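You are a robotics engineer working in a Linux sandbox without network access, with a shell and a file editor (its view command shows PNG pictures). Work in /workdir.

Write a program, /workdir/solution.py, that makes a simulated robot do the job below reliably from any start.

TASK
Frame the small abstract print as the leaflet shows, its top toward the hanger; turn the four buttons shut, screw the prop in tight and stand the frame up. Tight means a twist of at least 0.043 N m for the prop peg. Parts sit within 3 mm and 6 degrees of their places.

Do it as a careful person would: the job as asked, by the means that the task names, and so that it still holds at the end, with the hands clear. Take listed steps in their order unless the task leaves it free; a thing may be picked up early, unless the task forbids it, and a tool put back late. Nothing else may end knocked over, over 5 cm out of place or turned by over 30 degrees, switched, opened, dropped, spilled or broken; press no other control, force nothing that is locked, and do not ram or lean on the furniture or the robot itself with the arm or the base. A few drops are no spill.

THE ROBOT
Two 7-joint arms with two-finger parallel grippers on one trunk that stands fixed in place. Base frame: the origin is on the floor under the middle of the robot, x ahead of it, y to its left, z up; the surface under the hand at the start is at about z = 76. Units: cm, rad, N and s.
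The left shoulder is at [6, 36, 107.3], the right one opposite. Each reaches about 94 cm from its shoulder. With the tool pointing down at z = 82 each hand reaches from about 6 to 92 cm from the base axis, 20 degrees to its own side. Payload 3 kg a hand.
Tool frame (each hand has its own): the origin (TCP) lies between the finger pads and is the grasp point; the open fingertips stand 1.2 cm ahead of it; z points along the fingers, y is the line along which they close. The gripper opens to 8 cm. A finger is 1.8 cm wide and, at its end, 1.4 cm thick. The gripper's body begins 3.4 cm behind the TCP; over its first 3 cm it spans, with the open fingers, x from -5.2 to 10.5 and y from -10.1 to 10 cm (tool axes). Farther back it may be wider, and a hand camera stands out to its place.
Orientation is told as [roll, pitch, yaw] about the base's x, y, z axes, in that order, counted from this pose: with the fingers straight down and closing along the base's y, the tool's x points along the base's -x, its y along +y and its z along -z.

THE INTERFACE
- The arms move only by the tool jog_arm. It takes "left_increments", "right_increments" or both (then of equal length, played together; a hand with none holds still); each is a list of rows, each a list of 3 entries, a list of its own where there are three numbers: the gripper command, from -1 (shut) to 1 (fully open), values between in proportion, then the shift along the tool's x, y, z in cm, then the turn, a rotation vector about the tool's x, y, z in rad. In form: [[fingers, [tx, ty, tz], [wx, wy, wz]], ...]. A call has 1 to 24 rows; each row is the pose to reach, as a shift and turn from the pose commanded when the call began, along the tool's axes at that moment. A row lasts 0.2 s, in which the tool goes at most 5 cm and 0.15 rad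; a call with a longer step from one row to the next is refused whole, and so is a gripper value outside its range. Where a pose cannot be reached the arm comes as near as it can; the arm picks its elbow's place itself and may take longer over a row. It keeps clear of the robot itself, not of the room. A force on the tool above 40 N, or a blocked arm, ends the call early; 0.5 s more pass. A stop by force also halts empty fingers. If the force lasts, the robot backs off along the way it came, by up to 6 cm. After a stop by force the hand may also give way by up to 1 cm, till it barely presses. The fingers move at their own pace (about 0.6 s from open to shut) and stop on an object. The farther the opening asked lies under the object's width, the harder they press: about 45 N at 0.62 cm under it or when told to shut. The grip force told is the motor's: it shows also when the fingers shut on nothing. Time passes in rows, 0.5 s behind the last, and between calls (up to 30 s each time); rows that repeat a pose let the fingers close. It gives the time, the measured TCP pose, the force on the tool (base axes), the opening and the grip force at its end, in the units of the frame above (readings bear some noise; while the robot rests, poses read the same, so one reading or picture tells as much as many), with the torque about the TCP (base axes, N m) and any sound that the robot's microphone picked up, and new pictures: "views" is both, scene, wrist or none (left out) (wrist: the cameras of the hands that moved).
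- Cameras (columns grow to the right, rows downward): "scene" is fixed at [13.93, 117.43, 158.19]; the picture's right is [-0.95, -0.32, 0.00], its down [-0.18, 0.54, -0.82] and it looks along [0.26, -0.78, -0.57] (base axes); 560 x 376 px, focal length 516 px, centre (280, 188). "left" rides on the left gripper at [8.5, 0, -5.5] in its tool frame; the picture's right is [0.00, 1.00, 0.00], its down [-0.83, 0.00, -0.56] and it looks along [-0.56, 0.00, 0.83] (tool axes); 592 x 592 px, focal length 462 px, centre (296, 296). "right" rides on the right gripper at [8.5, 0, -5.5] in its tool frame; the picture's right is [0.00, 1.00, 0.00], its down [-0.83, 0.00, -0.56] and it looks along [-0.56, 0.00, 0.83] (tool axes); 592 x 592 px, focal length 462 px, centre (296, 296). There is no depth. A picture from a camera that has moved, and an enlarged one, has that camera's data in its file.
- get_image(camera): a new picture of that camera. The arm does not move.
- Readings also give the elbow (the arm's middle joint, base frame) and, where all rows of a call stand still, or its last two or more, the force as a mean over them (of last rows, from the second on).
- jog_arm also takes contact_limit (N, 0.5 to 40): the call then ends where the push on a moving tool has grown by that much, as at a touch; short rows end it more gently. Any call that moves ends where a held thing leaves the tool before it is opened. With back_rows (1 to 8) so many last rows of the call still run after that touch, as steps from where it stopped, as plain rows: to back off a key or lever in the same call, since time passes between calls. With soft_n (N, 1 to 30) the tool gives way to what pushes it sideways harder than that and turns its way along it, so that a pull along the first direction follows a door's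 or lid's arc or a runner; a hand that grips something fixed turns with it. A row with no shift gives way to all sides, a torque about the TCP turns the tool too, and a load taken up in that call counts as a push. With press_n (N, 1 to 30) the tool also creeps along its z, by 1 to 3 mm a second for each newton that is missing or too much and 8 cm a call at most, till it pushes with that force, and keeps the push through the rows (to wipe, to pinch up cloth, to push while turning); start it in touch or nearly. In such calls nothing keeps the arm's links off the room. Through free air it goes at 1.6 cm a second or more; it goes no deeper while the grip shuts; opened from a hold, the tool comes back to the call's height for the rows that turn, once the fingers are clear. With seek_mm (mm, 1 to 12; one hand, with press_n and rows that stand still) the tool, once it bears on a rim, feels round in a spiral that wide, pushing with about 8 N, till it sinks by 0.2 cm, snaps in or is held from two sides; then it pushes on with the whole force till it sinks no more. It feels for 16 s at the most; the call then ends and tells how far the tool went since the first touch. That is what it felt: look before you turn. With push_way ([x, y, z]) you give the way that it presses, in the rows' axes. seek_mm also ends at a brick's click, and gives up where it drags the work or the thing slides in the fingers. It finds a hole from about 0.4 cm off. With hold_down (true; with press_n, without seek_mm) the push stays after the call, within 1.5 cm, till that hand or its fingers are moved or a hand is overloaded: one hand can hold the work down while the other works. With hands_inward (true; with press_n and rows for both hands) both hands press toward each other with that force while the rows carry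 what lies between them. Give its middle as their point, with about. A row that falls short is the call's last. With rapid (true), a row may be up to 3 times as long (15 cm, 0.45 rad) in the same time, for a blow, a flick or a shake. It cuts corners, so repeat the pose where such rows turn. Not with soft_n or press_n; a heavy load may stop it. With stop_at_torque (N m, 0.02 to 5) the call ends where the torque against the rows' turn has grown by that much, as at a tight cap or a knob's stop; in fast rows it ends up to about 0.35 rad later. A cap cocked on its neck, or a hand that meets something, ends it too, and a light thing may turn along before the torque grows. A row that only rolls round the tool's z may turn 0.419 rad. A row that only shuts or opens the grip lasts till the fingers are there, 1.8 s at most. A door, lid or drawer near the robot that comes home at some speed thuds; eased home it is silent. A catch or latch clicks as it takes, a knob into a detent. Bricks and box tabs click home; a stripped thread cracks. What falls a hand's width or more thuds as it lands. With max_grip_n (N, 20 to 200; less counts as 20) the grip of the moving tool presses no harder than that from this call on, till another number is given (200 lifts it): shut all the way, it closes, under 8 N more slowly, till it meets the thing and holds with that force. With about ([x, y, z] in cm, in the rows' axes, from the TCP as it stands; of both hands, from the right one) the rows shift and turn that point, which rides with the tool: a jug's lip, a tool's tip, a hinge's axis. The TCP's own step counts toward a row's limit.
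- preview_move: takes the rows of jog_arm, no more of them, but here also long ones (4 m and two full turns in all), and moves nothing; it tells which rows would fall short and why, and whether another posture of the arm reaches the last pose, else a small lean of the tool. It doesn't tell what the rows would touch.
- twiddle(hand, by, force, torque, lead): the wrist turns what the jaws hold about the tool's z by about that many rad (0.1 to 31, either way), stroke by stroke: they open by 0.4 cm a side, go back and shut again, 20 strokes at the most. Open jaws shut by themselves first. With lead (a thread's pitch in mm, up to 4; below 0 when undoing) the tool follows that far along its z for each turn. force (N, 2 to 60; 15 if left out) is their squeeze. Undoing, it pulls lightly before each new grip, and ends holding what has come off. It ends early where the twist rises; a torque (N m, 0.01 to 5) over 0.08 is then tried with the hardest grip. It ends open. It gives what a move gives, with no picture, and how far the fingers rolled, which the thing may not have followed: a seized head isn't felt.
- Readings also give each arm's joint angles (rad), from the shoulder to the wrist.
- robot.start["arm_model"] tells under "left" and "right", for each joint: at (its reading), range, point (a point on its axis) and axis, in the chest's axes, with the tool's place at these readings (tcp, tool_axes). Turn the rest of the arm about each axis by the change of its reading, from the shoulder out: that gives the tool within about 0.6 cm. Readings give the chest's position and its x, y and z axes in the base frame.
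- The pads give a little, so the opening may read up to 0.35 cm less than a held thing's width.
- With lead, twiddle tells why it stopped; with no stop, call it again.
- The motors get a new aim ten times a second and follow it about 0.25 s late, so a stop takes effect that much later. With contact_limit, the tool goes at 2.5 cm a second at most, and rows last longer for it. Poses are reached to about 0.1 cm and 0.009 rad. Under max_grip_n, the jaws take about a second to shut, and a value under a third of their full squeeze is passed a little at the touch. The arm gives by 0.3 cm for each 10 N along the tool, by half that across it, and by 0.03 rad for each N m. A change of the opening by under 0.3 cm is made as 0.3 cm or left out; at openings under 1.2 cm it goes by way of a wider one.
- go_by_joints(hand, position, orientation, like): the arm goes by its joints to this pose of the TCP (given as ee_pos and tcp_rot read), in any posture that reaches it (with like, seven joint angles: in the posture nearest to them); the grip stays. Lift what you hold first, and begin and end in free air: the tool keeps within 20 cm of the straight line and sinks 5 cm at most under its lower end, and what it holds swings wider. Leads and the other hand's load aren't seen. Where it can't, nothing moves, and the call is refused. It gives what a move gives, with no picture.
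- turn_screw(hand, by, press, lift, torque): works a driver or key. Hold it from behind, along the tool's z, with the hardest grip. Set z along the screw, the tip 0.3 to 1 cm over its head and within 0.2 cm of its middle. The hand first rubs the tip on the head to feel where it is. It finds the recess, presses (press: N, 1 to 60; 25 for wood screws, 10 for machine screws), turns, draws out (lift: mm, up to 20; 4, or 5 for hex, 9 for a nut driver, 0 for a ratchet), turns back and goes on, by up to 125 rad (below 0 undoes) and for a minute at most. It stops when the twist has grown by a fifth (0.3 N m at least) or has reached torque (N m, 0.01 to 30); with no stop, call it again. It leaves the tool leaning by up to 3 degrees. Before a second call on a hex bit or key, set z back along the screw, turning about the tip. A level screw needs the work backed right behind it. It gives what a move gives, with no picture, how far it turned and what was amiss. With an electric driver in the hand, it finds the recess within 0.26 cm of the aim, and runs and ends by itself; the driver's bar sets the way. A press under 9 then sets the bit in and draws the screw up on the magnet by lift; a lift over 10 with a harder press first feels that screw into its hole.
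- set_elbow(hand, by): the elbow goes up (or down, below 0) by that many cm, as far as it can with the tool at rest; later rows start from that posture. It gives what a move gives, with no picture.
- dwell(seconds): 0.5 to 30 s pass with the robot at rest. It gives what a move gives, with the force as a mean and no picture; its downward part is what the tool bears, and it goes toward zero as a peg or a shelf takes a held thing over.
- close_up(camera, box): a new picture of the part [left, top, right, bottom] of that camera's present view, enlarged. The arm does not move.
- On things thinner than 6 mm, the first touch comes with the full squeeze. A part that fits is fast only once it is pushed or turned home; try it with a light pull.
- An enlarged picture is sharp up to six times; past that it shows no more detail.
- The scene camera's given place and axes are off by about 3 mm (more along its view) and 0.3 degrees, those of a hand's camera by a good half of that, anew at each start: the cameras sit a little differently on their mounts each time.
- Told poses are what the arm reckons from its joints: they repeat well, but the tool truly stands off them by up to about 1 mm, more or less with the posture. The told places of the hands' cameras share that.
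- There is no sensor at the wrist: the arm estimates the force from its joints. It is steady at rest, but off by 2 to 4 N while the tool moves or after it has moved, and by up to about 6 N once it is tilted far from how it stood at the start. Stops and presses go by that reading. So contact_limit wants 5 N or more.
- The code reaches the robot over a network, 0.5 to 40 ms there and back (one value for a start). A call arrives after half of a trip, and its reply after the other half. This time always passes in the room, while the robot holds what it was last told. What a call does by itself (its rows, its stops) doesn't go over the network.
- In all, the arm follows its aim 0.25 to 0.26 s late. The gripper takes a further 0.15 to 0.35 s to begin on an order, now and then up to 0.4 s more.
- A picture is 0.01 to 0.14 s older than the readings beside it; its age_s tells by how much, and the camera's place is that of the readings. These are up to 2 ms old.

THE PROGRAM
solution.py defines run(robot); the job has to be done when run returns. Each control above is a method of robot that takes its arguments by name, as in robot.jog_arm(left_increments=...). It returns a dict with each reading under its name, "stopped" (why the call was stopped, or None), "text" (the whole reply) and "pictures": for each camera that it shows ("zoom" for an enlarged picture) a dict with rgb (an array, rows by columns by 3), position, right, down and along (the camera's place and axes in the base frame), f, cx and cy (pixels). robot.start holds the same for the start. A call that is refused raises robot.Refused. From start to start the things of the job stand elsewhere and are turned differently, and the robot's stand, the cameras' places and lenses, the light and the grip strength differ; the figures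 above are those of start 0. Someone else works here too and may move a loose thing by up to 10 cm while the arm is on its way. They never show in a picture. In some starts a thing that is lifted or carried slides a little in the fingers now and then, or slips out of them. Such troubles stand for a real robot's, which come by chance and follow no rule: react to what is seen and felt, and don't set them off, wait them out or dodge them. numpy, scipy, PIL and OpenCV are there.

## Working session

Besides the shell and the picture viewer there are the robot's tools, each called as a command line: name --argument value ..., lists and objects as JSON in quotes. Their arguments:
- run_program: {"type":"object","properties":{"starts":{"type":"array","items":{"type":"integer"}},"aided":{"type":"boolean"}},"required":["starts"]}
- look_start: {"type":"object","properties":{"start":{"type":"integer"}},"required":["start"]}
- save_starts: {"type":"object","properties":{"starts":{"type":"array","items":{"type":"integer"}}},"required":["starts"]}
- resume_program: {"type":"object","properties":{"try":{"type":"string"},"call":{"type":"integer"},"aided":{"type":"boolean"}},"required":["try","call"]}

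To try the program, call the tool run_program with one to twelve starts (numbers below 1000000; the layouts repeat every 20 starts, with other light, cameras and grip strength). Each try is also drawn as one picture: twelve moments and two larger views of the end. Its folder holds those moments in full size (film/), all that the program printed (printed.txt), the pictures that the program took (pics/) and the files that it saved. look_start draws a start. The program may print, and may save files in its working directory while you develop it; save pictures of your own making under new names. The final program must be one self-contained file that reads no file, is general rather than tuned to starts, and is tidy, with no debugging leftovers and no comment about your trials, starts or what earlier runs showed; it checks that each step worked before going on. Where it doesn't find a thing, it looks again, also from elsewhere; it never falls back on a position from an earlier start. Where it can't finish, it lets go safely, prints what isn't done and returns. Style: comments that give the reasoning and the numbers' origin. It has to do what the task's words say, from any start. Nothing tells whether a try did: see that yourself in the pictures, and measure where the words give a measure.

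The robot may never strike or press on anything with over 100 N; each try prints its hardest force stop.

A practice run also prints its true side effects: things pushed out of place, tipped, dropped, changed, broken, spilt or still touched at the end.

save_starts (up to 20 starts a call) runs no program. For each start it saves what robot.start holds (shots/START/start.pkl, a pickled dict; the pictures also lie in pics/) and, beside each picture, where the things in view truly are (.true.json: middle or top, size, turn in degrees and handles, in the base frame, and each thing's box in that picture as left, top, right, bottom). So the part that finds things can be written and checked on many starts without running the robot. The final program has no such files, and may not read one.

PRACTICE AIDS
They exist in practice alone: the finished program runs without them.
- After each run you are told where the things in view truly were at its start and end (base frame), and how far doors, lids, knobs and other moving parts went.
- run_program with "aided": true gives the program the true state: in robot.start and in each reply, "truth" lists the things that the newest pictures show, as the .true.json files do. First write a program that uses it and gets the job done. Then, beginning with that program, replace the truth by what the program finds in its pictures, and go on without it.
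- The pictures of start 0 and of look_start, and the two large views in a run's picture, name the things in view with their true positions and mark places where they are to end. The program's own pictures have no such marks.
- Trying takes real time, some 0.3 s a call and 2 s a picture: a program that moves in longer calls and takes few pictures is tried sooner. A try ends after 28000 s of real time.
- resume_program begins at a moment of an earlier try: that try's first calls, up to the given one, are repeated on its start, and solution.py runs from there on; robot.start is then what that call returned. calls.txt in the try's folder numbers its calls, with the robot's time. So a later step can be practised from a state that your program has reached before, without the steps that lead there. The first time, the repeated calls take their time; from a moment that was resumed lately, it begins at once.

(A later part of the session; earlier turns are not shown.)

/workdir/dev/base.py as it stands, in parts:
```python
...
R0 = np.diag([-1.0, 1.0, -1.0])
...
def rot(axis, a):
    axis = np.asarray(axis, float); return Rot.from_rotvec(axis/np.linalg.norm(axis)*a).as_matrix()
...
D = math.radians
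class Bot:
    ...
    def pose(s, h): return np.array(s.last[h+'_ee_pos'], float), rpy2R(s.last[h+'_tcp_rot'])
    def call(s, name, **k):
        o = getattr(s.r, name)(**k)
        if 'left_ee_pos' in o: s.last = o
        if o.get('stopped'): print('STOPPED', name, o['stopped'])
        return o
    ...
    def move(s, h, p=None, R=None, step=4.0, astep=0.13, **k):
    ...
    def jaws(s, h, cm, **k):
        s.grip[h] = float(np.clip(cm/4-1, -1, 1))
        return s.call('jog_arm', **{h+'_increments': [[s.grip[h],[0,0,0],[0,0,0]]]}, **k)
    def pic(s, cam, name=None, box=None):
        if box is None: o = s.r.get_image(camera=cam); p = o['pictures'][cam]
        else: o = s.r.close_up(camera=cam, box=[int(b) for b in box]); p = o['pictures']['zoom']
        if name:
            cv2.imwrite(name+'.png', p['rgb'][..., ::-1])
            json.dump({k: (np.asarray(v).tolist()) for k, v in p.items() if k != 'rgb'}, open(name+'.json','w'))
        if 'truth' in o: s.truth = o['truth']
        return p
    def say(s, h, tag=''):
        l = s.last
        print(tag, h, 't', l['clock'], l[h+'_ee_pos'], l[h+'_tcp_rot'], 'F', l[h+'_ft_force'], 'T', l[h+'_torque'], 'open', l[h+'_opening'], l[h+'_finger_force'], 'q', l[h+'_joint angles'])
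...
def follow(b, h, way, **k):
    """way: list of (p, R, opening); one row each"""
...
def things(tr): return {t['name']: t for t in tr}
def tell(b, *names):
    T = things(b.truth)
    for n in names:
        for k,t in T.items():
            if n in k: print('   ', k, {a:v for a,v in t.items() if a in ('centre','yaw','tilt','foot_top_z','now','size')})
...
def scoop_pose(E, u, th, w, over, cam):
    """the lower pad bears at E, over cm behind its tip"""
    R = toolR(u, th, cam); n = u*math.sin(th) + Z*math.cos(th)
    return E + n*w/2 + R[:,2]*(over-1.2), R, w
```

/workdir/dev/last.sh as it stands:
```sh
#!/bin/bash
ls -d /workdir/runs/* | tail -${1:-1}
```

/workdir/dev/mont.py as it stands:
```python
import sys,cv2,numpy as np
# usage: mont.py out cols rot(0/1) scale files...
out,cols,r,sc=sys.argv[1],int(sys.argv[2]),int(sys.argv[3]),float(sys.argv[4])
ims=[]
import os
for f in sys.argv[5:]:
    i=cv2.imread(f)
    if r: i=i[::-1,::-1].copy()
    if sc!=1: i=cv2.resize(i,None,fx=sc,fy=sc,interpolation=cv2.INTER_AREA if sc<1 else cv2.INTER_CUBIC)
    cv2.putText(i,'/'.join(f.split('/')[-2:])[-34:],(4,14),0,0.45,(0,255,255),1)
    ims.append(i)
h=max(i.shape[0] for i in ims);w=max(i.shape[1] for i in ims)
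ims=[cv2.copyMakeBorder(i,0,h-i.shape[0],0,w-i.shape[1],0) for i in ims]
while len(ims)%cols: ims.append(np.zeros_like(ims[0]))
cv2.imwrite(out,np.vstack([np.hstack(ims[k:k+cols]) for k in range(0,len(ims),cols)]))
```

run_program --starts '[0]' --aided true

```text
start 0: the program ran to its end; ended at 35 s after 37 calls; force stops 0; side effects: none; picture: runs/004_start0/film.png
truly, at the start (base frame, cm): small photo frame middle [51.3, 15.6, 77.1], turned 83.0 degrees; small pane middle [48.0, 50.0, 78.7], turned -90.0 degrees; window mount middle [48.0, 34.0, 78.7], turned -90.0 degrees; small abstract print middle [45.9, -6.7, 78.7], turned -89.0 degrees; small backing board middle [46.1, -22.7, 79.2], turned 91.0 degrees; prop peg middle [58.8, -14.5, 80.7], turned -89.0 degrees; spray bottle trigger middle [62.4, 58.6, 98.5], turned to -0.0 degrees (shut 0.0, open 20.0); spray bottle middle [63.0, 55.0, 89.5], turned -80.0 degrees; lower right turn button middle [56.1, 22.3, 78.6], turned to 0.0 degrees (shut 0.0, open 180.0); checked cloth middle [69.9, -23.2, 76.6], its own corners [[76.4, -27.8, 76.5], [78.1, -30.6, 76.3], [78.7, -30.0, 76.1], [70.2, -22.1, 77.0]], 26% lying open; dry-wipe marker middle [67.6, 44.6, 76.9], turned -108.0 degrees; sand abstract print middle [80.7, -8.3, 76.0], its own corners [[66.5, 3.1, 76.0], [65.2, -17.9, 76.0], [94.9, -19.6, 76.0], [96.1, 1.3, 76.0]], 100% lying open; kitten print middle [80.9, -8.1, 76.1], its own corners [[66.6, 3.1, 76.1], [65.5, -17.9, 76.1], [95.1, -19.4, 76.1], [96.2, 1.6, 76.1]], 100% lying open; rust abstract print middle [81.1, -8.0, 76.1], its own corners [[66.7, 3.1, 76.1], [65.7, -17.9, 76.1], [95.4, -19.2, 76.1], [96.4, 1.8, 76.1]], 100% lying open; pane board middle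 [48.0, 42.0, 77.3], turned -90.0 degrees; marker cap middle [72.5, 43.0, 76.9], turned -108.0 degrees
truly, at the end (base frame, cm): small photo frame middle [51.3, 15.6, 77.1], turned 83.0 degrees; small pane middle [48.0, 49.1, 78.7], turned -90.0 degrees; window mount middle [48.0, 34.0, 78.7], turned -90.0 degrees; small abstract print middle [45.9, -6.7, 78.7], turned -89.0 degrees; small backing board middle [46.1, -22.7, 79.2], turned 91.0 degrees; spray bottle middle [63.0, 55.0, 89.5], turned -80.0 degrees; spray bottle trigger middle [62.4, 58.6, 98.5], turned to -0.0 degrees (shut 0.0, open 20.0); pane board middle [48.0, 42.0, 77.3], turned -90.0 degrees; upper left turn button middle [46.0, 8.9, 78.6], turned to 0.0 degrees (shut 0.0, open 180.0); dry-wipe marker middle [67.6, 44.6, 76.9], turned -108.0 degrees; lower left turn button middle [56.4, 7.7, 78.6], turned to 0.0 degrees (shut 0.0, open 180.0); upper right turn button middle [45.7, 23.5, 78.6], turned to 0.0 degrees (shut 0.0, open 180.0); marker cap middle [72.5, 43.0, 76.9], turned -108.0 degrees; print board middle [48.5, -14.7, 77.6], turned -89.0 degrees; lower right turn button middle [56.1, 22.3, 78.6], turned to 0.0 degrees (shut 0.0, open 180.0); tumbler middle [78.0, 46.0, 80.6], turned -90.0 degrees
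truly, parts that move: spray bottle trigger turns from 0 (shut) to 20 (open) degrees: -0 at the start, -0 to -0 on the way, -0 at the end; lower right turn button turns from 0 (shut) to 180 (open) degrees: 0 at the start, 0 to 0 on the way, 0 at the end; upper right turn button turns from 0 (shut) to 180 (open) degrees: 0 at the start, 0 to 0 on the way, 0 at the end; upper left turn button turns from 0 (shut) to 180 (open) degrees: 0 at the start, 0 to 0 on the way, 0 at the end; lower left turn button turns from 0 (shut) to 180 (open) degrees: 0 at the start, 0 to 0 on the way, 0 at the end; left table drawer slides from 0 (shut) to 340 (open) mm: 0 at the start, 0 to 0 on the way, 0 at the end
 14.6 [47.95, 53.06, 83.08] [-0.695, -0.005, -0.002] F [-0.2, 0.2, -3.1] T [-0.37, 0.11, 0.17] open 8.0 0.1 q [-0.264, 0.396, -0.312, 2.253, 0.787, 1.108, -1.161]
    small pane {'centre': [48.0, 49.1, 78.7], 'size': [12.7, 17.8, 0.3], 'yaw': -90.0, 'tilt': 0, 'foot_top_z': [78.6, 78.9]}
    pane board {'centre': [48.0, 42.0, 77.3], 'size': [30.0, 19.0, 2.6], 'yaw': -90.0, 'tilt': 0, 'foot_top_z': [76.0, 78.6]}
3 left t 17.3 [48.09, 52.43, 87.03] [-0.906, 0.0, 0.0] F [1.2, -0.3, -2.4] T [-0.31, 0.41, 0.17] open 8.0 0.0 q [-0.34, 0.398, -0.304, 2.175, 0.806, 1.374, -1.157]
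    small pane {'centre': [48.0, 49.1, 78.7], 'size': [12.7, 17.8, 0.3], 'yaw': -90.0, 'tilt': 0, 'foot_top_z': [78.6, 78.9]}
    pane board {'centre': [48.0, 42.0, 77.3], 'size': [30.0, 19.0, 2.6], 'yaw': -90.0, 'tilt': 0, 'foot_top_z': [76.0, 78.6]}
4 left t 20.8 [47.93, 53.79, 85.6] [-0.908, 0.0, 0.0] F [1.4, -1.0, -1.7] T [-0.29, 0.23, 0.15] open 1.01 0.0 q [-0.361, 0.449, -0.305, 2.14, 0.805, 1.379, -1.185]
    small pane {'centre': [48.0, 49.1, 78.7], 'size': [12.7, 17.8, 0.3], 'yaw': -90.0, 'tilt': 0, 'foot_top_z': [78.6, 78.9]}
    pane board {'centre': [48.0, 42.0, 77.3], 'size': [30.0, 19.0, 2.6], 'yaw': -90.0, 'tilt': 0, 'foot_top_z': [76.0, 78.6]}
5 left t 22.1 [47.93, 53.79, 85.6] [-0.908, 0.0, 0.0] F [1.4, -1.1, -1.7] T [-0.29, 0.24, 0.14] open 0.0 34.9 q [-0.361, 0.449, -0.305, 2.142, 0.805, 1.379, -1.185]
    small pane {'centre': [48.0, 49.1, 78.7], 'size': [12.7, 17.8, 0.3], 'yaw': -90.0, 'tilt': 0, 'foot_top_z': [78.6, 78.9]}
    pane board {'centre': [48.0, 42.0, 77.3], 'size': [30.0, 19.0, 2.6], 'yaw': -90.0, 'tilt': 0, 'foot_top_z': [76.0, 78.6]}
6 left t 24.0 [47.96, 53.81, 91.61] [-0.906, 0.002, 0.0] F [1.1, -1.3, 0.0] T [-0.06, 0.25, -0.11] open 0.0 34.7 q [-0.356, 0.316, -0.323, 2.155, 0.752, 1.45, -1.098]
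    small pane {'centre': [48.0, 49.1, 78.7], 'size': [12.7, 17.8, 0.3], 'yaw': -90.0, 'tilt': 0, 'foot_top_z': [78.6, 78.9]}
    pane board {'centre': [48.0, 42.0, 77.3], 'size': [30.0, 19.0, 2.6], 'yaw': -90.0, 'tilt': 0, 'foot_top_z': [76.0, 78.6]}
7 left t 34.7 [47.97, 53.81, 91.59] [-0.908, 0.0, 0.0] F [1.0, -1.3, 0.0] T [-0.07, 0.25, -0.09] open 0.0 35.3 q [-0.356, 0.318, -0.323, 2.154, 0.752, 1.45, -1.098]
    small pane {'centre': [48.0, 49.1, 78.7], 'size': [12.7, 17.8, 0.3], 'yaw': -90.0, 'tilt': 0, 'foot_top_z': [78.6, 78.9]}
    pane board {'centre': [48.0, 42.0, 77.3], 'size': [30.0, 19.0, 2.6], 'yaw': -90.0, 'tilt': 0, 'foot_top_z': [76.0, 78.6]}
```

```bash
cd /workdir; R=$(dev/last.sh); head -9 $R/printed.txt | cut -c1-220; python3 dev/mont.py pics/m.png 3 0 0.7 $R/s_0.png $R/s_1.png $R/s_2.png $R/s_3.png $R/s_4.png $R/r_1.png
```

```text
0 left t 10.6 [47.95, 54.07, 80.53] [-0.52, 0.003, 0.004] F [0.0, -1.1, -1.2] T [0.04, 0.12, 0.27] open 8.0 0.1 q [-0.197, 0.41, -0.325, 2.299, 0.764, 0.902, -1.131]
    small pane {'centre': [48.0, 50.0, 78.7], 'size': [12.7, 17.8, 0.3], 'yaw': -90.0, 'tilt': 0, 'foot_top_z': [78.6, 78.9]}
    pane board {'centre': [48.0, 42.0, 77.3], 'size': [30.0, 19.0, 2.6], 'yaw': -90.0, 'tilt': 0, 'foot_top_z': [76.0, 78.6]}
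1 left t 12.3 [47.98, 52.83, 80.47] [-0.529, 0.002, -0.005] F [0.5, -0.8, -0.7] T [-0.11, 0.35, 0.2] open 8.0 0.0 q [-0.188, 0.401, -0.311, 2.314, 0.777, 0.895, -1.133]
    small pane {'centre': [48.0, 50.0, 78.7], 'size': [12.7, 17.8, 0.3], 'yaw': -90.0, 'tilt': 0, 'foot_top_z': [78.6, 78.9]}
    pane board {'centre': [48.0, 42.0, 77.3], 'size': [30.0, 19.0, 2.6], 'yaw': -90.0, 'tilt': 0, 'foot_top_z': [76.0, 78.6]}
2 left t 14.6 [47.95, 53.06, 83.08] [-0.695, -0.005, -0.002] F [-0.2, 0.2, -3.1] T [-0.37, 0.11, 0.17] open 8.0 0.1 q [-0.264, 0.396, -0.312, 2.253, 0.787, 1.108, -1.161]
    small pane {'centre': [48.0, 49.1, 78.7], 'size': [12.7, 17.8, 0.3], 'yaw': -90.0, 'tilt': 0, 'foot_top_z': [78.6, 78.9]}
    pane board {'centre': [48.0, 42.0, 77.3], 'size': [30.0, 19.0, 2.6], 'yaw': -90.0, 'tilt': 0, 'foot_top_z': [76.0, 78.6]}
```

View /workdir/pics/m.png

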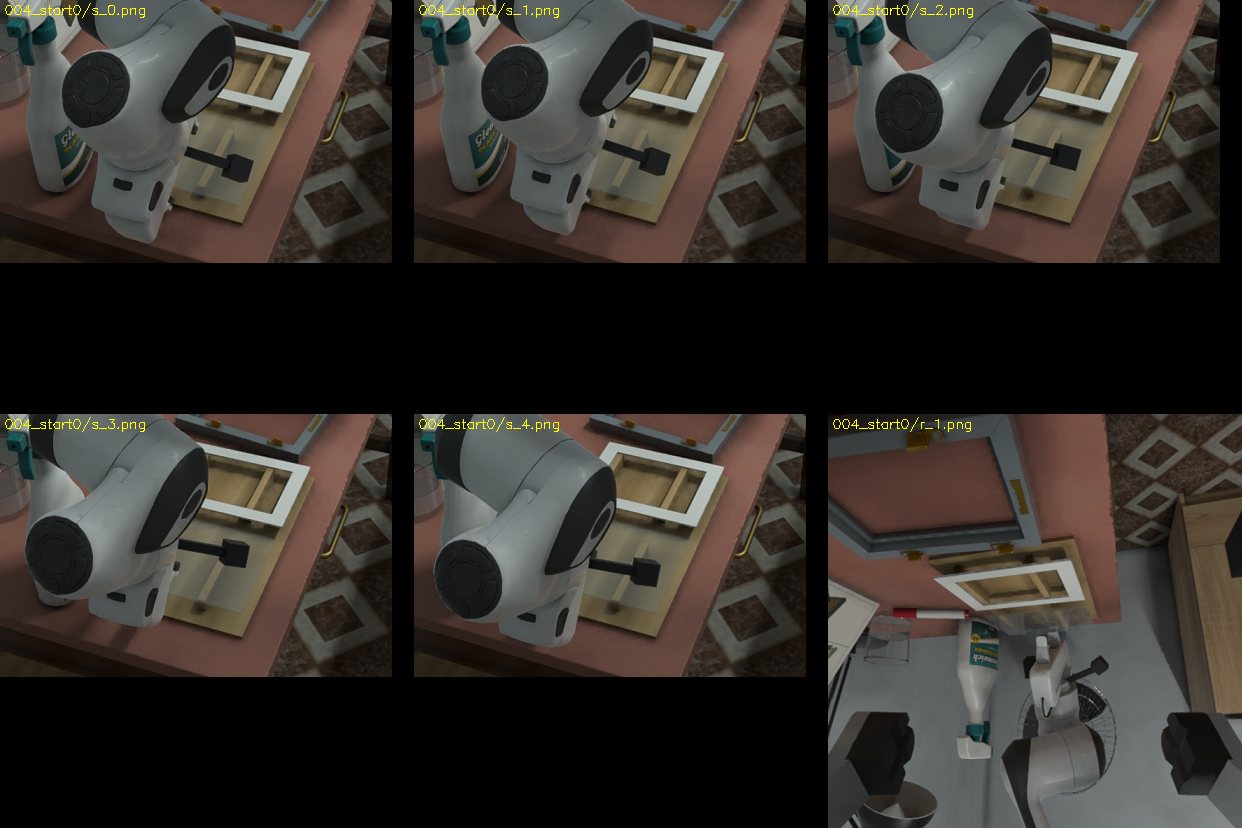

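```bash
cd /workdir; cat > dev/e3.py <<'EOF'
def run(robot):
    b = Bot(robot); b.truth = robot.start['truth']
    h='left'; cam=-X
    def snap(n):
        b.say(h,n); b.pic('left','l_'+n); tell(b,'small pane')
    b.move(h,[48,45,104],R0)
    b.pic('left')
    for deg in (42,46,50,54):
        T = things(b.truth)
        t = T['small pane']; c = np.array(t['centre']); c[2] = 78.6
        u = rot(Z, D(t['yaw']))@X
        E = c - u*6.35
        th0=D(deg); ov=1.1
        p,R,w = scoop_pose(E-u*1.4,u,th0,8,ov,cam)
        b.move(h,p+Z*6,R); b.move(h,p+Z*1.5,R); b.move(h,p,R,step=0.5)
        p,R,w = scoop_pose(E,u,th0,8,ov,cam)
        b.move(h,p,R,step=0.3)
        snap(f'{deg}_1')
        piv = E+u*11.35
        def at(al,th,w): return scoop_pose(piv+11.35*(-u*math.cos(al)+Z*math.sin(al)),u,th,w,ov,cam)
        follow(b,h,[at(D(12)*s, th0, 8) for s in np.linspace(0,1,9)[1:]])
        snap(f'{deg}_2')
        follow(b,h,[at(D(12)*s, th0, 8) for s in np.linspace(1,0,9)[1:]])
        p,R,w = scoop_pose(E-u*1.4,u,th0,8,ov,cam)
        b.move(h,p,R,step=0.3)
        snap(f'{deg}_3')
EOF
cat dev/base.py dev/e3.py > solution.py
```

```text
(no output)
```

run_program --starts '[0]' --aided true

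```text
start 0: the program ran to its end; ended at 45 s after 42 calls; force stops 0; side effects: none; picture: runs/005_start0/film.png
truly, at the start (base frame, cm): small photo frame middle [51.3, 15.6, 77.1], turned 83.0 degrees; small pane middle [48.0, 50.0, 78.7], turned -90.0 degrees; window mount middle [48.0, 34.0, 78.7], turned -90.0 degrees; small abstract print middle [45.9, -6.7, 78.7], turned -89.0 degrees; small backing board middle [46.1, -22.7, 79.2], turned 91.0 degrees; prop peg middle [58.8, -14.5, 80.7], turned -89.0 degrees; spray bottle trigger middle [62.4, 58.6, 98.5], turned to -0.0 degrees (shut 0.0, open 20.0); spray bottle middle [63.0, 55.0, 89.5], turned -80.0 degrees; lower right turn button middle [56.1, 22.3, 78.6], turned to 0.0 degrees (shut 0.0, open 180.0); checked cloth middle [69.9, -23.2, 76.6], its own corners [[76.4, -27.8, 76.5], [78.1, -30.6, 76.3], [78.7, -30.0, 76.1], [70.2, -22.1, 77.0]], 26% lying open; dry-wipe marker middle [67.6, 44.6, 76.9], turned -108.0 degrees; sand abstract print middle [80.7, -8.3, 76.0], its own corners [[66.5, 3.1, 76.0], [65.2, -17.9, 76.0], [94.9, -19.6, 76.0], [96.1, 1.3, 76.0]], 100% lying open; kitten print middle [80.9, -8.1, 76.1], its own corners [[66.6, 3.1, 76.1], [65.5, -17.9, 76.1], [95.1, -19.4, 76.1], [96.2, 1.6, 76.1]], 100% lying open; rust abstract print middle [81.1, -8.0, 76.1], its own corners [[66.7, 3.1, 76.1], [65.7, -17.9, 76.1], [95.4, -19.2, 76.1], [96.4, 1.8, 76.1]], 100% lying open; pane board middle [48.0, 42.0, 77.3], turned -90.0 degrees; marker cap middle [72.5, 43.0, 76.9], turned -108.0 degrees
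truly, at the end (base frame, cm): small photo frame middle [51.3, 15.6, 77.1], turned 83.0 degrees; small pane middle [48.0, 46.1, 78.7], turned -91.0 degrees; window mount middle [48.0, 34.0, 78.9], turned -90.0 degrees; small abstract print middle [45.9, -6.7, 78.7], turned -89.0 degrees; small backing board middle [46.1, -22.7, 79.2], turned 91.0 degrees; prop peg middle [58.8, -14.5, 80.7], turned -89.0 degrees; pane board middle [48.0, 42.0, 77.3], turned -90.0 degrees; spray bottle middle [63.0, 55.0, 89.5], turned -80.0 degrees; dry-wipe marker middle [67.6, 44.6, 76.9], turned -108.0 degrees; spray bottle trigger middle [62.4, 58.6, 98.5], turned to -0.0 degrees (shut 0.0, open 20.0); checked cloth middle [69.9, -23.2, 76.6], its own corners [[76.4, -27.8, 76.5], [78.1, -30.6, 76.3], [78.7, -30.0, 76.1], [70.2, -22.1, 77.0]], 26% lying open; left table drawer middle [54.7, 29.0, 67.1], slid to 0.0 (shut 0.0, open 34.0); upper right turn button middle [45.7, 23.5, 78.6], turned to 0.0 degrees (shut 0.0, open 180.0); sand abstract print middle [80.7, -8.3, 76.0], its own corners [[66.5, 3.1, 76.0], [65.2, -17.9, 76.0], [94.9, -19.6, 76.0], [96.1, 1.3, 76.0]], 100% lying open; kitten print middle [80.9, -8.1, 76.1], its own corners [[66.6, 3.1, 76.1], [65.5, -17.9, 76.1], [95.1, -19.4, 76.1], [96.2, 1.6, 76.1]], 100% lying open; rust abstract print middle [81.1, -8.0, 76.1], its own corners [[66.7, 3.1, 76.1], [65.7, -17.9, 76.1], [95.4, -19.2, 76.1], [96.4, 1.8, 76.1]], 100% lying open
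truly, parts that move: spray bottle trigger turns from 0 (shut) to 20 (open) degrees: -0 at the start, -0 to -0 on the way, -0 at the end; lower right turn button turns from 0 (shut) to 180 (open) degrees: 0 at the start, 0 to 0 on the way, 0 at the end; lower left turn button turns from 0 (shut) to 180 (open) degrees: 0 at the start, 0 to 0 on the way, 0 at the end; left table drawer slides from 0 (shut) to 340 (open) mm: 0 at the start, 0 to 0 on the way, 0 at the end; upper right turn button turns from 0 (shut) to 180 (open) degrees: 0 at the start, 0 to 0 on the way, 0 at the end
 pane {'centre': [48.0, 48.7, 78.8], 'size': [12.7, 17.8, 0.3], 'yaw': -91.0, 'tilt': 0, 'foot_top_z': [78.6, 78.9]}
46_2 left t 20.2 [48.11, 52.1, 83.77] [-0.771, 0.002, -0.016] F [0.7, -0.8, -1.3] T [-0.15, 0.2, -0.02] open 8.0 0.0 q [-0.215, 0.419, -0.372, 2.222, 0.819, 1.215, -1.182]
    small pane {'centre': [48.0, 47.9, 78.7], 'size': [12.7, 17.8, 0.3], 'yaw': -91.0, 'tilt': 0, 'foot_top_z': [78.6, 78.9]}
46_3 left t 23.9 [48.07, 53.68, 81.47] [-0.768, -0.007, -0.025] F [1.5, -1.0, -1.3] T [-0.15, 0.15, 0.08] open 8.0 0.1 q [-0.246, 0.494, -0.363, 2.178, 0.831, 1.21, -1.236]
    small pane {'centre': [48.0, 47.9, 78.7], 'size': [12.7, 17.8, 0.3], 'yaw': -91.0, 'tilt': 0, 'foot_top_z': [78.6, 78.9]}
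50_1 left t 28.8 [48.05, 51.26, 81.29] [-0.696, 0.003, -0.014] F [-0.5, -0.5, -1.9] T [-0.16, 0.1, 0.26] open 8.0 0.0 q [-0.194, 0.435, -0.342, 2.262, 0.838, 1.087, -1.187]
    small pane {'centre': [48.0, 47.9, 78.7], 'size': [12.7, 17.8, 0.3], 'yaw': -91.0, 'tilt': 0, 'foot_top_z': [78.6, 78.9]}
50_2 left t 30.9 [48.02, 51.02, 83.54] [-0.7, -0.005, -0.021] F [0.3, -0.7, -1.3] T [-0.11, 0.26, 0.0] open 8.0 0.2 q [-0.187, 0.374, -0.351, 2.281, 0.806, 1.11, -1.161]
    small pane {'centre': [48.0, 46.9, 78.7], 'size': [12.7, 17.8, 0.3], 'yaw': -91.0, 'tilt': 0, 'foot_top_z': [78.6, 78.9]}
50_3 left t 34.7 [48.07, 52.64, 81.26] [-0.697, 0.004, -0.014] F [1.4, -0.9, -0.3] T [-0.15, 0.2, 0.15] open 8.0 0.0 q [-0.216, 0.45, -0.346, 2.236, 0.822, 1.107, -1.194]
    small pane {'centre': [48.0, 46.9, 78.7], 'size': [12.7, 17.8, 0.3], 'yaw': -91.0, 'tilt': 0, 'foot_top_z': [78.6, 78.9]}
54_1 left t 39.5 [48.11, 49.97, 81.07] [-0.625, 0.003, -0.019] F [0.5, -0.4, -0.3] T [-0.11, 0.44, 0.17] open 8.0 0.0 q [-0.127, 0.401, -0.351, 2.314, 0.84, 0.993, -1.161]
    small pane {'centre': [48.0, 46.8, 78.8], 'size': [12.7, 17.8, 0.3], 'yaw': -91.0, 'tilt': 0, 'foot_top_z': [78.6, 78.9]}
54_2 left t 41.7 [47.98, 49.84, 83.39] [-0.623, -0.001, -0.012] F [0.2, -0.9, -1.4] T [-0.13, 0.13, -0.03] open 8.0 0.2 q [-0.119, 0.333, -0.367, 2.34, 0.806, 1.007, -1.121]
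    small pane {'centre': [48.0, 46.1, 78.7], 'size': [12.7, 17.8, 0.3], 'yaw': -91.0, 'tilt': 0, 'foot_top_z': [78.6, 78.9]}
54_3 left t 45.4 [48.08, 51.53, 80.97] [-0.634, 0.004, -0.012] F [2.0, -1.7, -1.8] T [0.0, 0.1, 0.11] open 8.0 0.0 q [-0.159, 0.422, -0.358, 2.285, 0.829, 1.023, -1.173]
    small pane {'centre': [48.0, 46.1, 78.7], 'size': [12.7, 17.8, 0.3], 'yaw': -91.0, 'tilt': 0, 'foot_top_z': [78.6, 78.9]}
```

```bash
cd /workdir; R=$(dev/last.sh); cat $R/printed.txt | cut -c1-150; python3 dev/mont.py pics/m.png 3 1 0.8 $R/l_42_1.png $R/l_42_2.png $R/l_46_2.png $R/l_50_1.png $R/l_50_2.png $R/l_54_2.png
```

```text
42_1 left t 7.2 [47.99, 53.73, 81.51] [-0.839, 0.003, -0.004] F [1.3, 0.8, -1.0] T [-0.21, 0.34, 0.28] open 8.0 0.0 q [-0.281, 0.522, -0.356, 2.145, 0
    small pane {'centre': [48.0, 50.0, 78.7], 'size': [12.7, 17.8, 0.3], 'yaw': -90.0, 'tilt': 0, 'foot_top_z': [78.6, 78.9]}
42_2 left t 9.4 [48.03, 53.47, 84.07] [-0.836, -0.005, 0.003] F [0.4, 0.0, -1.2] T [-0.2, 0.32, 0.07] open 8.0 0.1 q [-0.272, 0.452, -0.367, 2.175, 0.
    small pane {'centre': [48.0, 48.8, 78.7], 'size': [12.7, 17.8, 0.3], 'yaw': -91.0, 'tilt': 0, 'foot_top_z': [78.6, 78.9]}
42_3 left t 13.2 [47.98, 55.22, 81.66] [-0.837, 0.002, -0.002] F [0.2, -0.6, -1.8] T [-0.24, -0.01, 0.34] open 8.0 0.1 q [-0.307, 0.536, -0.358, 2.117
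    small pane {'centre': [48.0, 48.8, 78.7], 'size': [12.7, 17.8, 0.3], 'yaw': -91.0, 'tilt': 0, 'foot_top_z': [78.6, 78.9]}
46_1 left t 18.0 [48.0, 52.32, 81.54] [-0.759, -0.003, -0.016] F [0.6, -1.6, -1.5] T [-0.21, 0.38, 0.06] open 8.0 0.1 q [-0.218, 0.469, -0.363, 2.215,
    small pane {'centre': [48.0, 48.7, 78.8], 'size': [12.7, 17.8, 0.3], 'yaw': -91.0, 'tilt': 0, 'foot_top_z': [78.6, 78.9]}
46_2 left t 20.2 [48.11, 52.1, 83.77] [-0.771, 0.002, -0.016] F [0.7, -0.8, -1.3] T [-0.15, 0.2, -0.02] open 8.0 0.0 q [-0.215, 0.419, -0.372, 2.222, 
    small pane {'centre': [48.0, 47.9, 78.7], 'size': [12.7, 17.8, 0.3], 'yaw': -91.0, 'tilt': 0, 'foot_top_z': [78.6, 78.9]}
46_3 left t 23.9 [48.07, 53.68, 81.47] [-0.768, -0.007, -0.025] F [1.5, -1.0, -1.3] T [-0.15, 0.15, 0.08] open 8.0 0.1 q [-0.246, 0.494, -0.363, 2.178
    small pane {'centre': [48.0, 47.9, 78.7], 'size': [12.7, 17.8, 0.3], 'yaw': -91.0, 'tilt': 0, 'foot_top_z': [78.6, 78.9]}
50_1 left t 28.8 [48.05, 51.26, 81.29] [-0.696, 0.003, -0.014] F [-0.5, -0.5, -1.9] T [-0.16, 0.1, 0.26] open 8.0 0.0 q [-0.194, 0.435, -0.342, 2.262,
    small pane {'centre': [48.0, 47.9, 78.7], 'size': [12.7, 17.8, 0.3], 'yaw': -91.0, 'tilt': 0, 'foot_top_z': [78.6, 78.9]}
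50_2 left t 30.9 [48.02, 51.02, 83.54] [-0.7, -0.005, -0.021] F [0.3, -0.7, -1.3] T [-0.11, 0.26, 0.0] open 8.0 0.2 q [-0.187, 0.374, -0.351, 2.281, 0
    small pane {'centre': [48.0, 46.9, 78.7], 'size': [12.7, 17.8, 0.3], 'yaw': -91.0, 'tilt': 0, 'foot_top_z': [78.6, 78.9]}
50_3 left t 34.7 [48.07, 52.64, 81.26] [-0.697, 0.004, -0.014] F [1.4, -0.9, -0.3] T [-0.15, 0.2, 0.15] open 8.0 0.0 q [-0.216, 0.45, -0.346, 2.236, 0
    small pane {'centre': [48.0, 46.9, 78.7], 'size': [12.7, 17.8, 0.3], 'yaw': -91.0, 'tilt': 0, 'foot_top_z': [78.6, 78.9]}
54_1 left t 39.5 [48.11, 49.97, 81.07] [-0.625, 0.003, -0.019] F [0.5, -0.4, -0.3] T [-0.11, 0.44, 0.17] open 8.0 0.0 q [-0.127, 0.401, -0.351, 2.314,
    small pane {'centre': [48.0, 46.8, 78.8], 'size': [12.7, 17.8, 0.3], 'yaw': -91.0, 'tilt': 0, 'foot_top_z': [78.6, 78.9]}
54_2 left t 41.7 [47.98, 49.84, 83.39] [-0.623, -0.001, -0.012] F [0.2, -0.9, -1.4] T [-0.13, 0.13, -0.03] open 8.0 0.2 q [-0.119, 0.333, -0.367, 2.34
    small pane {'centre': [48.0, 46.1, 78.7], 'size': [12.7, 17.8, 0.3], 'yaw': -91.0, 'tilt': 0, 'foot_top_z': [78.6, 78.9]}
54_3 left t 45.4 [48.08, 51.53, 80.97] [-0.634, 0.004, -0.012] F [2.0, -1.7, -1.8] T [0.0, 0.1, 0.11] open 8.0 0.0 q [-0.159, 0.422, -0.358, 2.285, 0.
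    small pane {'centre': [48.0, 46.1, 78.7], 'size': [12.7, 17.8, 0.3], 'yaw': -91.0, 'tilt': 0, 'foot_top_z': [78.6, 78.9]}
```

View /workdir/pics/m.png

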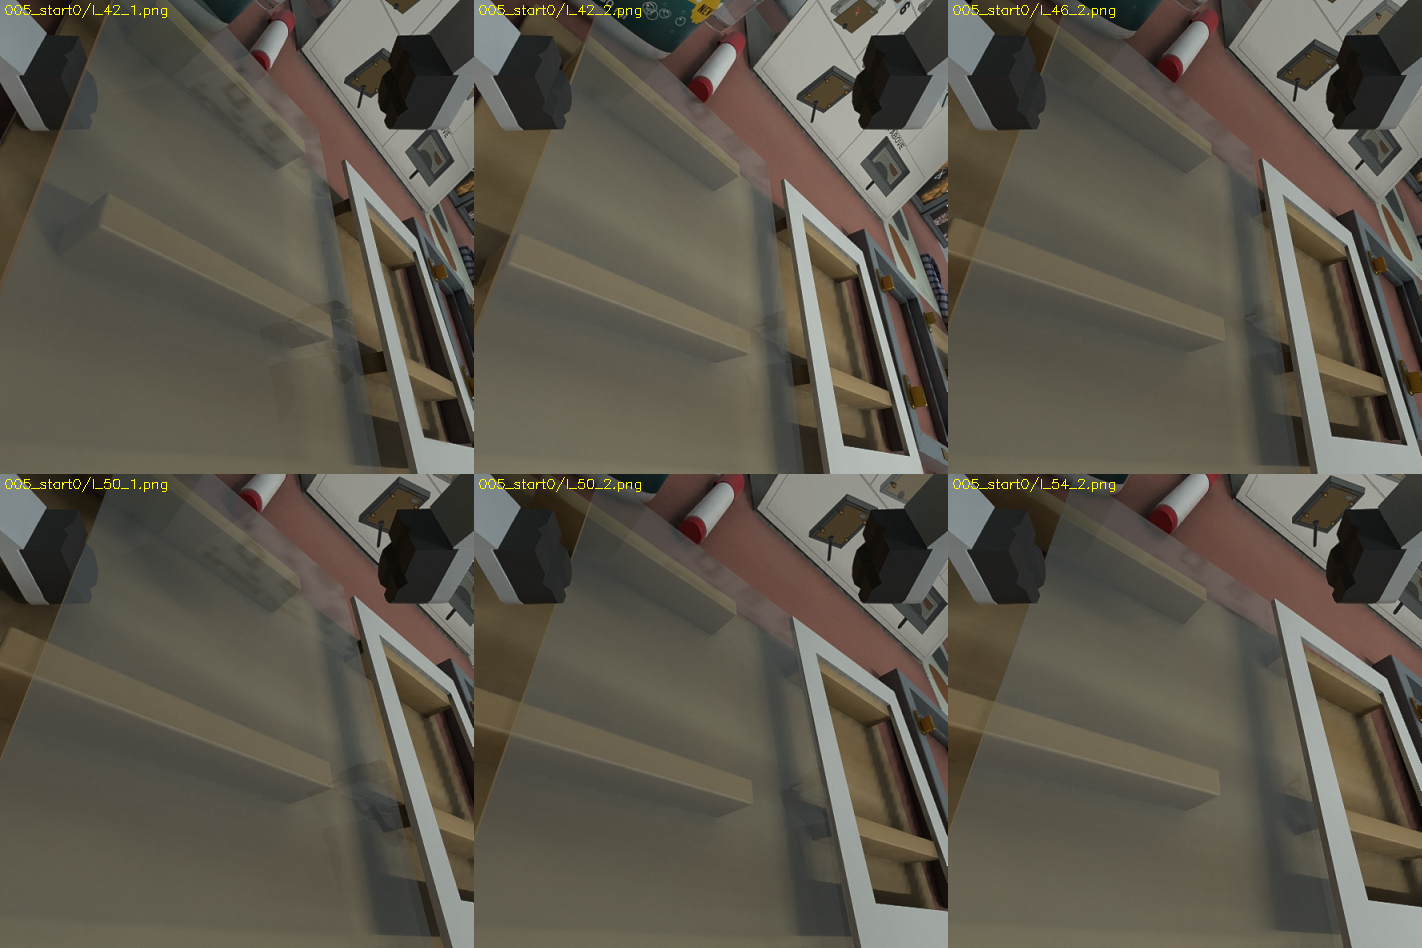

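```bash
cd /workdir; cat > dev/e4.py <<'EOF'
def run(robot):
    b = Bot(robot); b.truth = robot.start['truth']
    T0 = things(b.truth)
    def short(n):
        t = things(b.truth).get(n); return (t['centre'], t['yaw'], t['tilt'], t['foot_top_z']) if t else None
    b.move('right',[50,-25,104],R0)
    for h,name in (('left','small pane'),('left','window mount'),('right','small abstract print')):
        t = T0[name]; c = np.array(t['centre']); c[2] = 78.6
        u = rot(Z, D(t['yaw']))@Y
        E = c - u*8.9
        cam = -Y
        b.move(h,[c[0]-12,c[1],100],R0)
        th0=D(42); ov=1.1
        p,R,w = scoop_pose(E-u*1.4,u,th0,8,ov,cam)
        b.move(h,p+Z*12,R); b.move(h,p+Z*1.5,R); b.move(h,p,R,step=0.5)
        p,R,w = scoop_pose(E-u*0.1,u,th0,8,ov,cam)
        b.move(h,p,R,step=0.3)
        b.say(h)
        for k in range(8):
            b.move(h,p+Z*0.3*k,R,step=0.15)
            b.pic(h, f'{name[-4:]}_{k}' if k in (0,2,4) else None); print(name,k,b.last[h+'_ee_pos'],short(name))
        b.move(h,p+Z*3-u*2,R,step=0.5); b.move(h,p+Z*18-u*2,R); b.move(h,None,R0)
        # drag test over the far rail
        b.pic(h); c=np.array(things(b.truth)[name]['centre'])
        b.jaws(h,0)
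        q=E+u*(8.9-3.5)+np.cross(Z,u)*(5.4 if 'mount' in name else 0); q[2]=78.9+1.2
        b.move(h,q+Z*5,R0); b.move(h,q+Z*.3,R0,step=1); b.say(h,'free')
        b.move(h,q-Z*.6,R0,step=0.2); b.say(h,'press')
        p,R=b.pose(h)
        for k in range(3):
            b.call('jog_arm',**{h+'_increments':[[-1,[0.1*i,0,0],[0,0,0]] for i in range(1,4)]}); b.say(h,'drag')
        b.call('dwell',seconds=2); b.say(h,'dwell')
        b.move(h,b.pose(h)[0]+Z*1.5,R0,step=0.5);b.say(h,'up')
        b.move(h,b.pose(h)[0]+Z*18,R0); b.jaws(h,8); b.pic(h); b.pic('scene'); print(short(name))
    # drag on the table
    h='right'; b.jaws(h,0); q=np.array([60,-1.5,77.2])
    b.move(h,q+Z*15,R0);b.move(h,q+Z*.3,R0,step=2); b.say(h,'free')
    b.move(h,q-Z*.5,R0,step=0.2); b.say(h,'press')
    for k in range(4):
        b.call('jog_arm',**{h+'_increments':[[-1,[0.1*i,0,0],[0,0,0]] for i in range(1,4)]}); b.say(h,'drag')
    b.move(h,b.pose(h)[0]+Z*1.5,R0,step=0.5);b.say(h,'up')
EOF
cat dev/base.py dev/e4.py > solution.py
```

```text
(no output)
```

run_program --starts '[9]' --aided true

```text
start 9: the program ran to its end; ended at 132 s after 124 calls; force stops 0; side effects: none; picture: runs/006_start9/film.png
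truly, at the start (base frame, cm): small photo frame middle [74.2, 5.7, 77.1], turned 87.0 degrees; small pane middle [66.0, 40.4, 78.7], turned -85.0 degrees; window mount middle [67.4, 24.5, 78.7], turned -85.0 degrees; small abstract print middle [66.4, -13.5, 78.7], turned -87.0 degrees; small backing board middle [67.4, -29.4, 79.2], turned 93.0 degrees; prop peg middle [79.6, -20.9, 80.7], turned -87.0 degrees; print board middle [69.4, -21.3, 77.6], turned -87.0 degrees; upper left turn button middle [69.3, -1.3, 78.6], turned to 0.0 degrees (shut 0.0, open 180.0); pane board middle [66.7, 32.4, 77.3], turned -85.0 degrees; upper right turn button middle [68.0, 13.2, 78.6], turned to 0.0 degrees (shut 0.0, open 180.0); right table drawer middle [74.7, -38.3, 67.1], slid to 0.0 (shut 0.0, open 34.0); checked cloth middle [89.8, -33.2, 76.6], its own corners [[96.4, -37.8, 76.5], [98.1, -40.6, 76.3], [98.6, -40.0, 76.1], [90.2, -32.1, 76.9]], 26% lying open; lower left turn button middle [79.8, -1.8, 78.6], turned to 0.0 degrees (shut 0.0, open 180.0); spray bottle trigger middle [82.4, 48.6, 98.5], turned to -0.0 degrees (shut 0.0, open 20.0)
truly, at the end (base frame, cm): small photo frame middle [74.2, 5.7, 77.1], turned 87.0 degrees; small pane middle [65.8, 40.4, 78.7], turned -85.0 degrees; window mount middle [67.3, 24.6, 78.7], turned -85.0 degrees; small abstract print middle [66.4, -13.5, 78.7], turned -87.0 degrees; small backing board middle [67.3, -29.4, 79.2], turned 93.0 degrees; upper right turn button middle [68.0, 13.2, 78.6], turned to 0.0 degrees (shut 0.0, open 180.0); print board middle [69.4, -21.3, 77.6], turned -87.0 degrees; pane board middle [66.7, 32.4, 77.3], turned -85.0 degrees; lower right turn button middle [78.5, 12.7, 78.6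], turned to 0.0 degrees (shut 0.0, open 180.0); spray bottle trigger middle [82.4, 48.6, 98.5], turned to -0.0 degrees (shut 0.0, open 20.0); left table drawer middle [74.7, 19.0, 67.1], slid to 0.0 (shut 0.0, open 34.0); spray bottle middle [83.0, 45.0, 89.5], turned -80.0 degrees; dry-wipe marker middle [87.6, 34.6, 76.9], turned -108.0 degrees; marker cap middle [92.5, 33.0, 76.9], turned -108.0 degrees; tumbler middle [98.0, 36.0, 80.6], turned -90.0 degrees; right table drawer middle [74.7, -38.3, 67.1], slid to 0.0 (shut 0.0, open 34.0)
truly, parts that move: upper left turn button turns from 0 (shut) to 180 (open) degrees: 0 at the start, 0 to 0 on the way, 0 at the end; upper right turn button turns from 0 (shut) to 180 (open) degrees: 0 at the start, 0 to 0 on the way, 0 at the end; right table drawer slides from 0 (shut) to 340 (open) mm: 0 at the start, 0 to 0 on the way, 0 at the end; lower left turn button turns from 0 (shut) to 180 (open) degrees: 0 at the start, 0 to 0 on the way, 0 at the end; spray bottle trigger turns from 0 (shut) to 20 (open) degrees: -0 at the start, -0 to -0 on the way, -0 at the end; lower right turn button turns from 0 (shut) to 180 (open) degrees: 0 at the start, 0 to 0 on the way, 0 at the end; left table drawer slides from 0 (shut) to 340 (open) mm: 0 at the start, 0 to 0 on the way, 0 at the end
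6, 8.8] T [0.09, 0.29, 0.07] open 0.0 27.9 q [0.241, 0.592, 0.136, 2.0, -0.148, 0.553, 0.478]
  short right [-0.21 -0.09 -0.67] 0.01 clock: 116.4
left_ee_pos: [62.57, 29.62, 99.01]
left_tcp_rot: [0.0, 0.0, 0.003]
left_ft_force: [0.1, -1.4, -1.3]
left_torque: [0.03, 0.09, -0.05]
left_opening: 8.0
left_finger_force: 0.2
left_joint angles: [1.237, 0.391, -1.196, 2.073, 0.445, 0.969, -0.19]
left_elbow: [18.11, 24.49, 135.39]
right_ee
up right t 116.4 [61.99, -13.75, 80.96] [-0.005, 0.009, 0.0] F [-1.0, 0.2, -3.8] T [0.05, -0.02, -0.09] open 0.0 28.3 q [0.236, 0.572, 0.141, 2.002, -0.14, 0.588, 0.473]
([66.4, -13.5, 78.7], -87.0, 0, [78.6, 78.9])
free right t 124.2 [60.06, -1.48, 77.54] [0.0, 0.0, 0.002] F [-1.1, -0.2, -0.4] T [0.06, -0.08, 0.18] open 0.0 30.0 q [0.41, 0.733, 0.162, 1.824, -0.192, 0.6, 0.689]
  short right [0.05 0.02 0.55] 0.0 clock: 125.7
left_ee_pos: [62.54, 29.62, 99.03]
left_tcp_rot: [0.0, 0.0, 0.003]
left_ft_force: [0.2, -2.0, -0.6]
left_torque: [0.2, -0.02, 0.03]
left_opening: 8.0
left_finger_force: 0.1
left_joint angles: [1.237, 0.389, -1.196, 2.073, 0.445, 0.969, -0.19]
left_elbow: [18.11, 24.49, 135.39]
right_ee_
press right t 125.7 [60.05, -1.48, 77.25] [0.0, 0.0, 0.0] F [0.6, -2.8, 11.8] T [0.09, 0.51, 0.18] open 0.0 30.2 q [0.412, 0.74, 0.161, 1.822, -0.192, 0.595, 0.689]
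drag right t 126.8 [60.05, -1.48, 77.25] [0.001, -0.005, 0.0] F [6.2, -2.0, 10.0] T [0.07, 0.44, 0.23] open 0.0 30.0 q [0.414, 0.737, 0.159, 1.826, -0.195, 0.588, 0.693]
drag right t 128.0 [59.88, -1.49, 77.25] [0.002, -0.009, 0.0] F [11.2, -0.6, 7.4] T [0.1, 0.41, 0.16] open 0.0 30.1 q [0.415, 0.733, 0.157, 1.836, -0.197, 0.579, 0.696]
drag right t 129.1 [59.6, -1.5, 77.26] [0.002, -0.009, 0.0] F [11.4, 1.3, 7.6] T [-0.02, 0.35, 0.08] open 0.0 30.3 q [0.417, 0.726, 0.155, 1.847, -0.197, 0.576, 0.7]
drag right t 130.2 [59.34, -1.48, 77.25] [0.002, -0.009, 0.0] F [11.7, 1.4, 6.8] T [-0.1, 0.34, 0.15] open 0.0 30.4 q [0.419, 0.723, 0.155, 1.855, -0.197, 0.571, 0.703]
  short right [-0.54  0.   -0.66] 0.008 clock: 131.5
left_ee_pos: [62.56, 29.64, 99.01]
left_tcp_rot: [0.0, 0.0, 0.003]
left_ft_force: [0.0, -1.8, -0.4]
left_torque: [0.18, -0.06, 0.01]
left_opening: 8.0
left_finger_force: 0.2
left_joint angles: [1.237, 0.389, -1.196, 2.073, 0.445, 0.967, -0.19]
left_elbow: [18.11, 24.49, 135.39]
right_ee
up right t 131.5 [58.8, -1.48, 78.09] [0.003, 0.007, 0.002] F [-0.7, 1.6, -1.0] T [-0.13, 0.13, 0.04] open 0.0 30.6 q [0.41, 0.698, 0.169, 1.869, -0.185, 0.593, 0.693]
```

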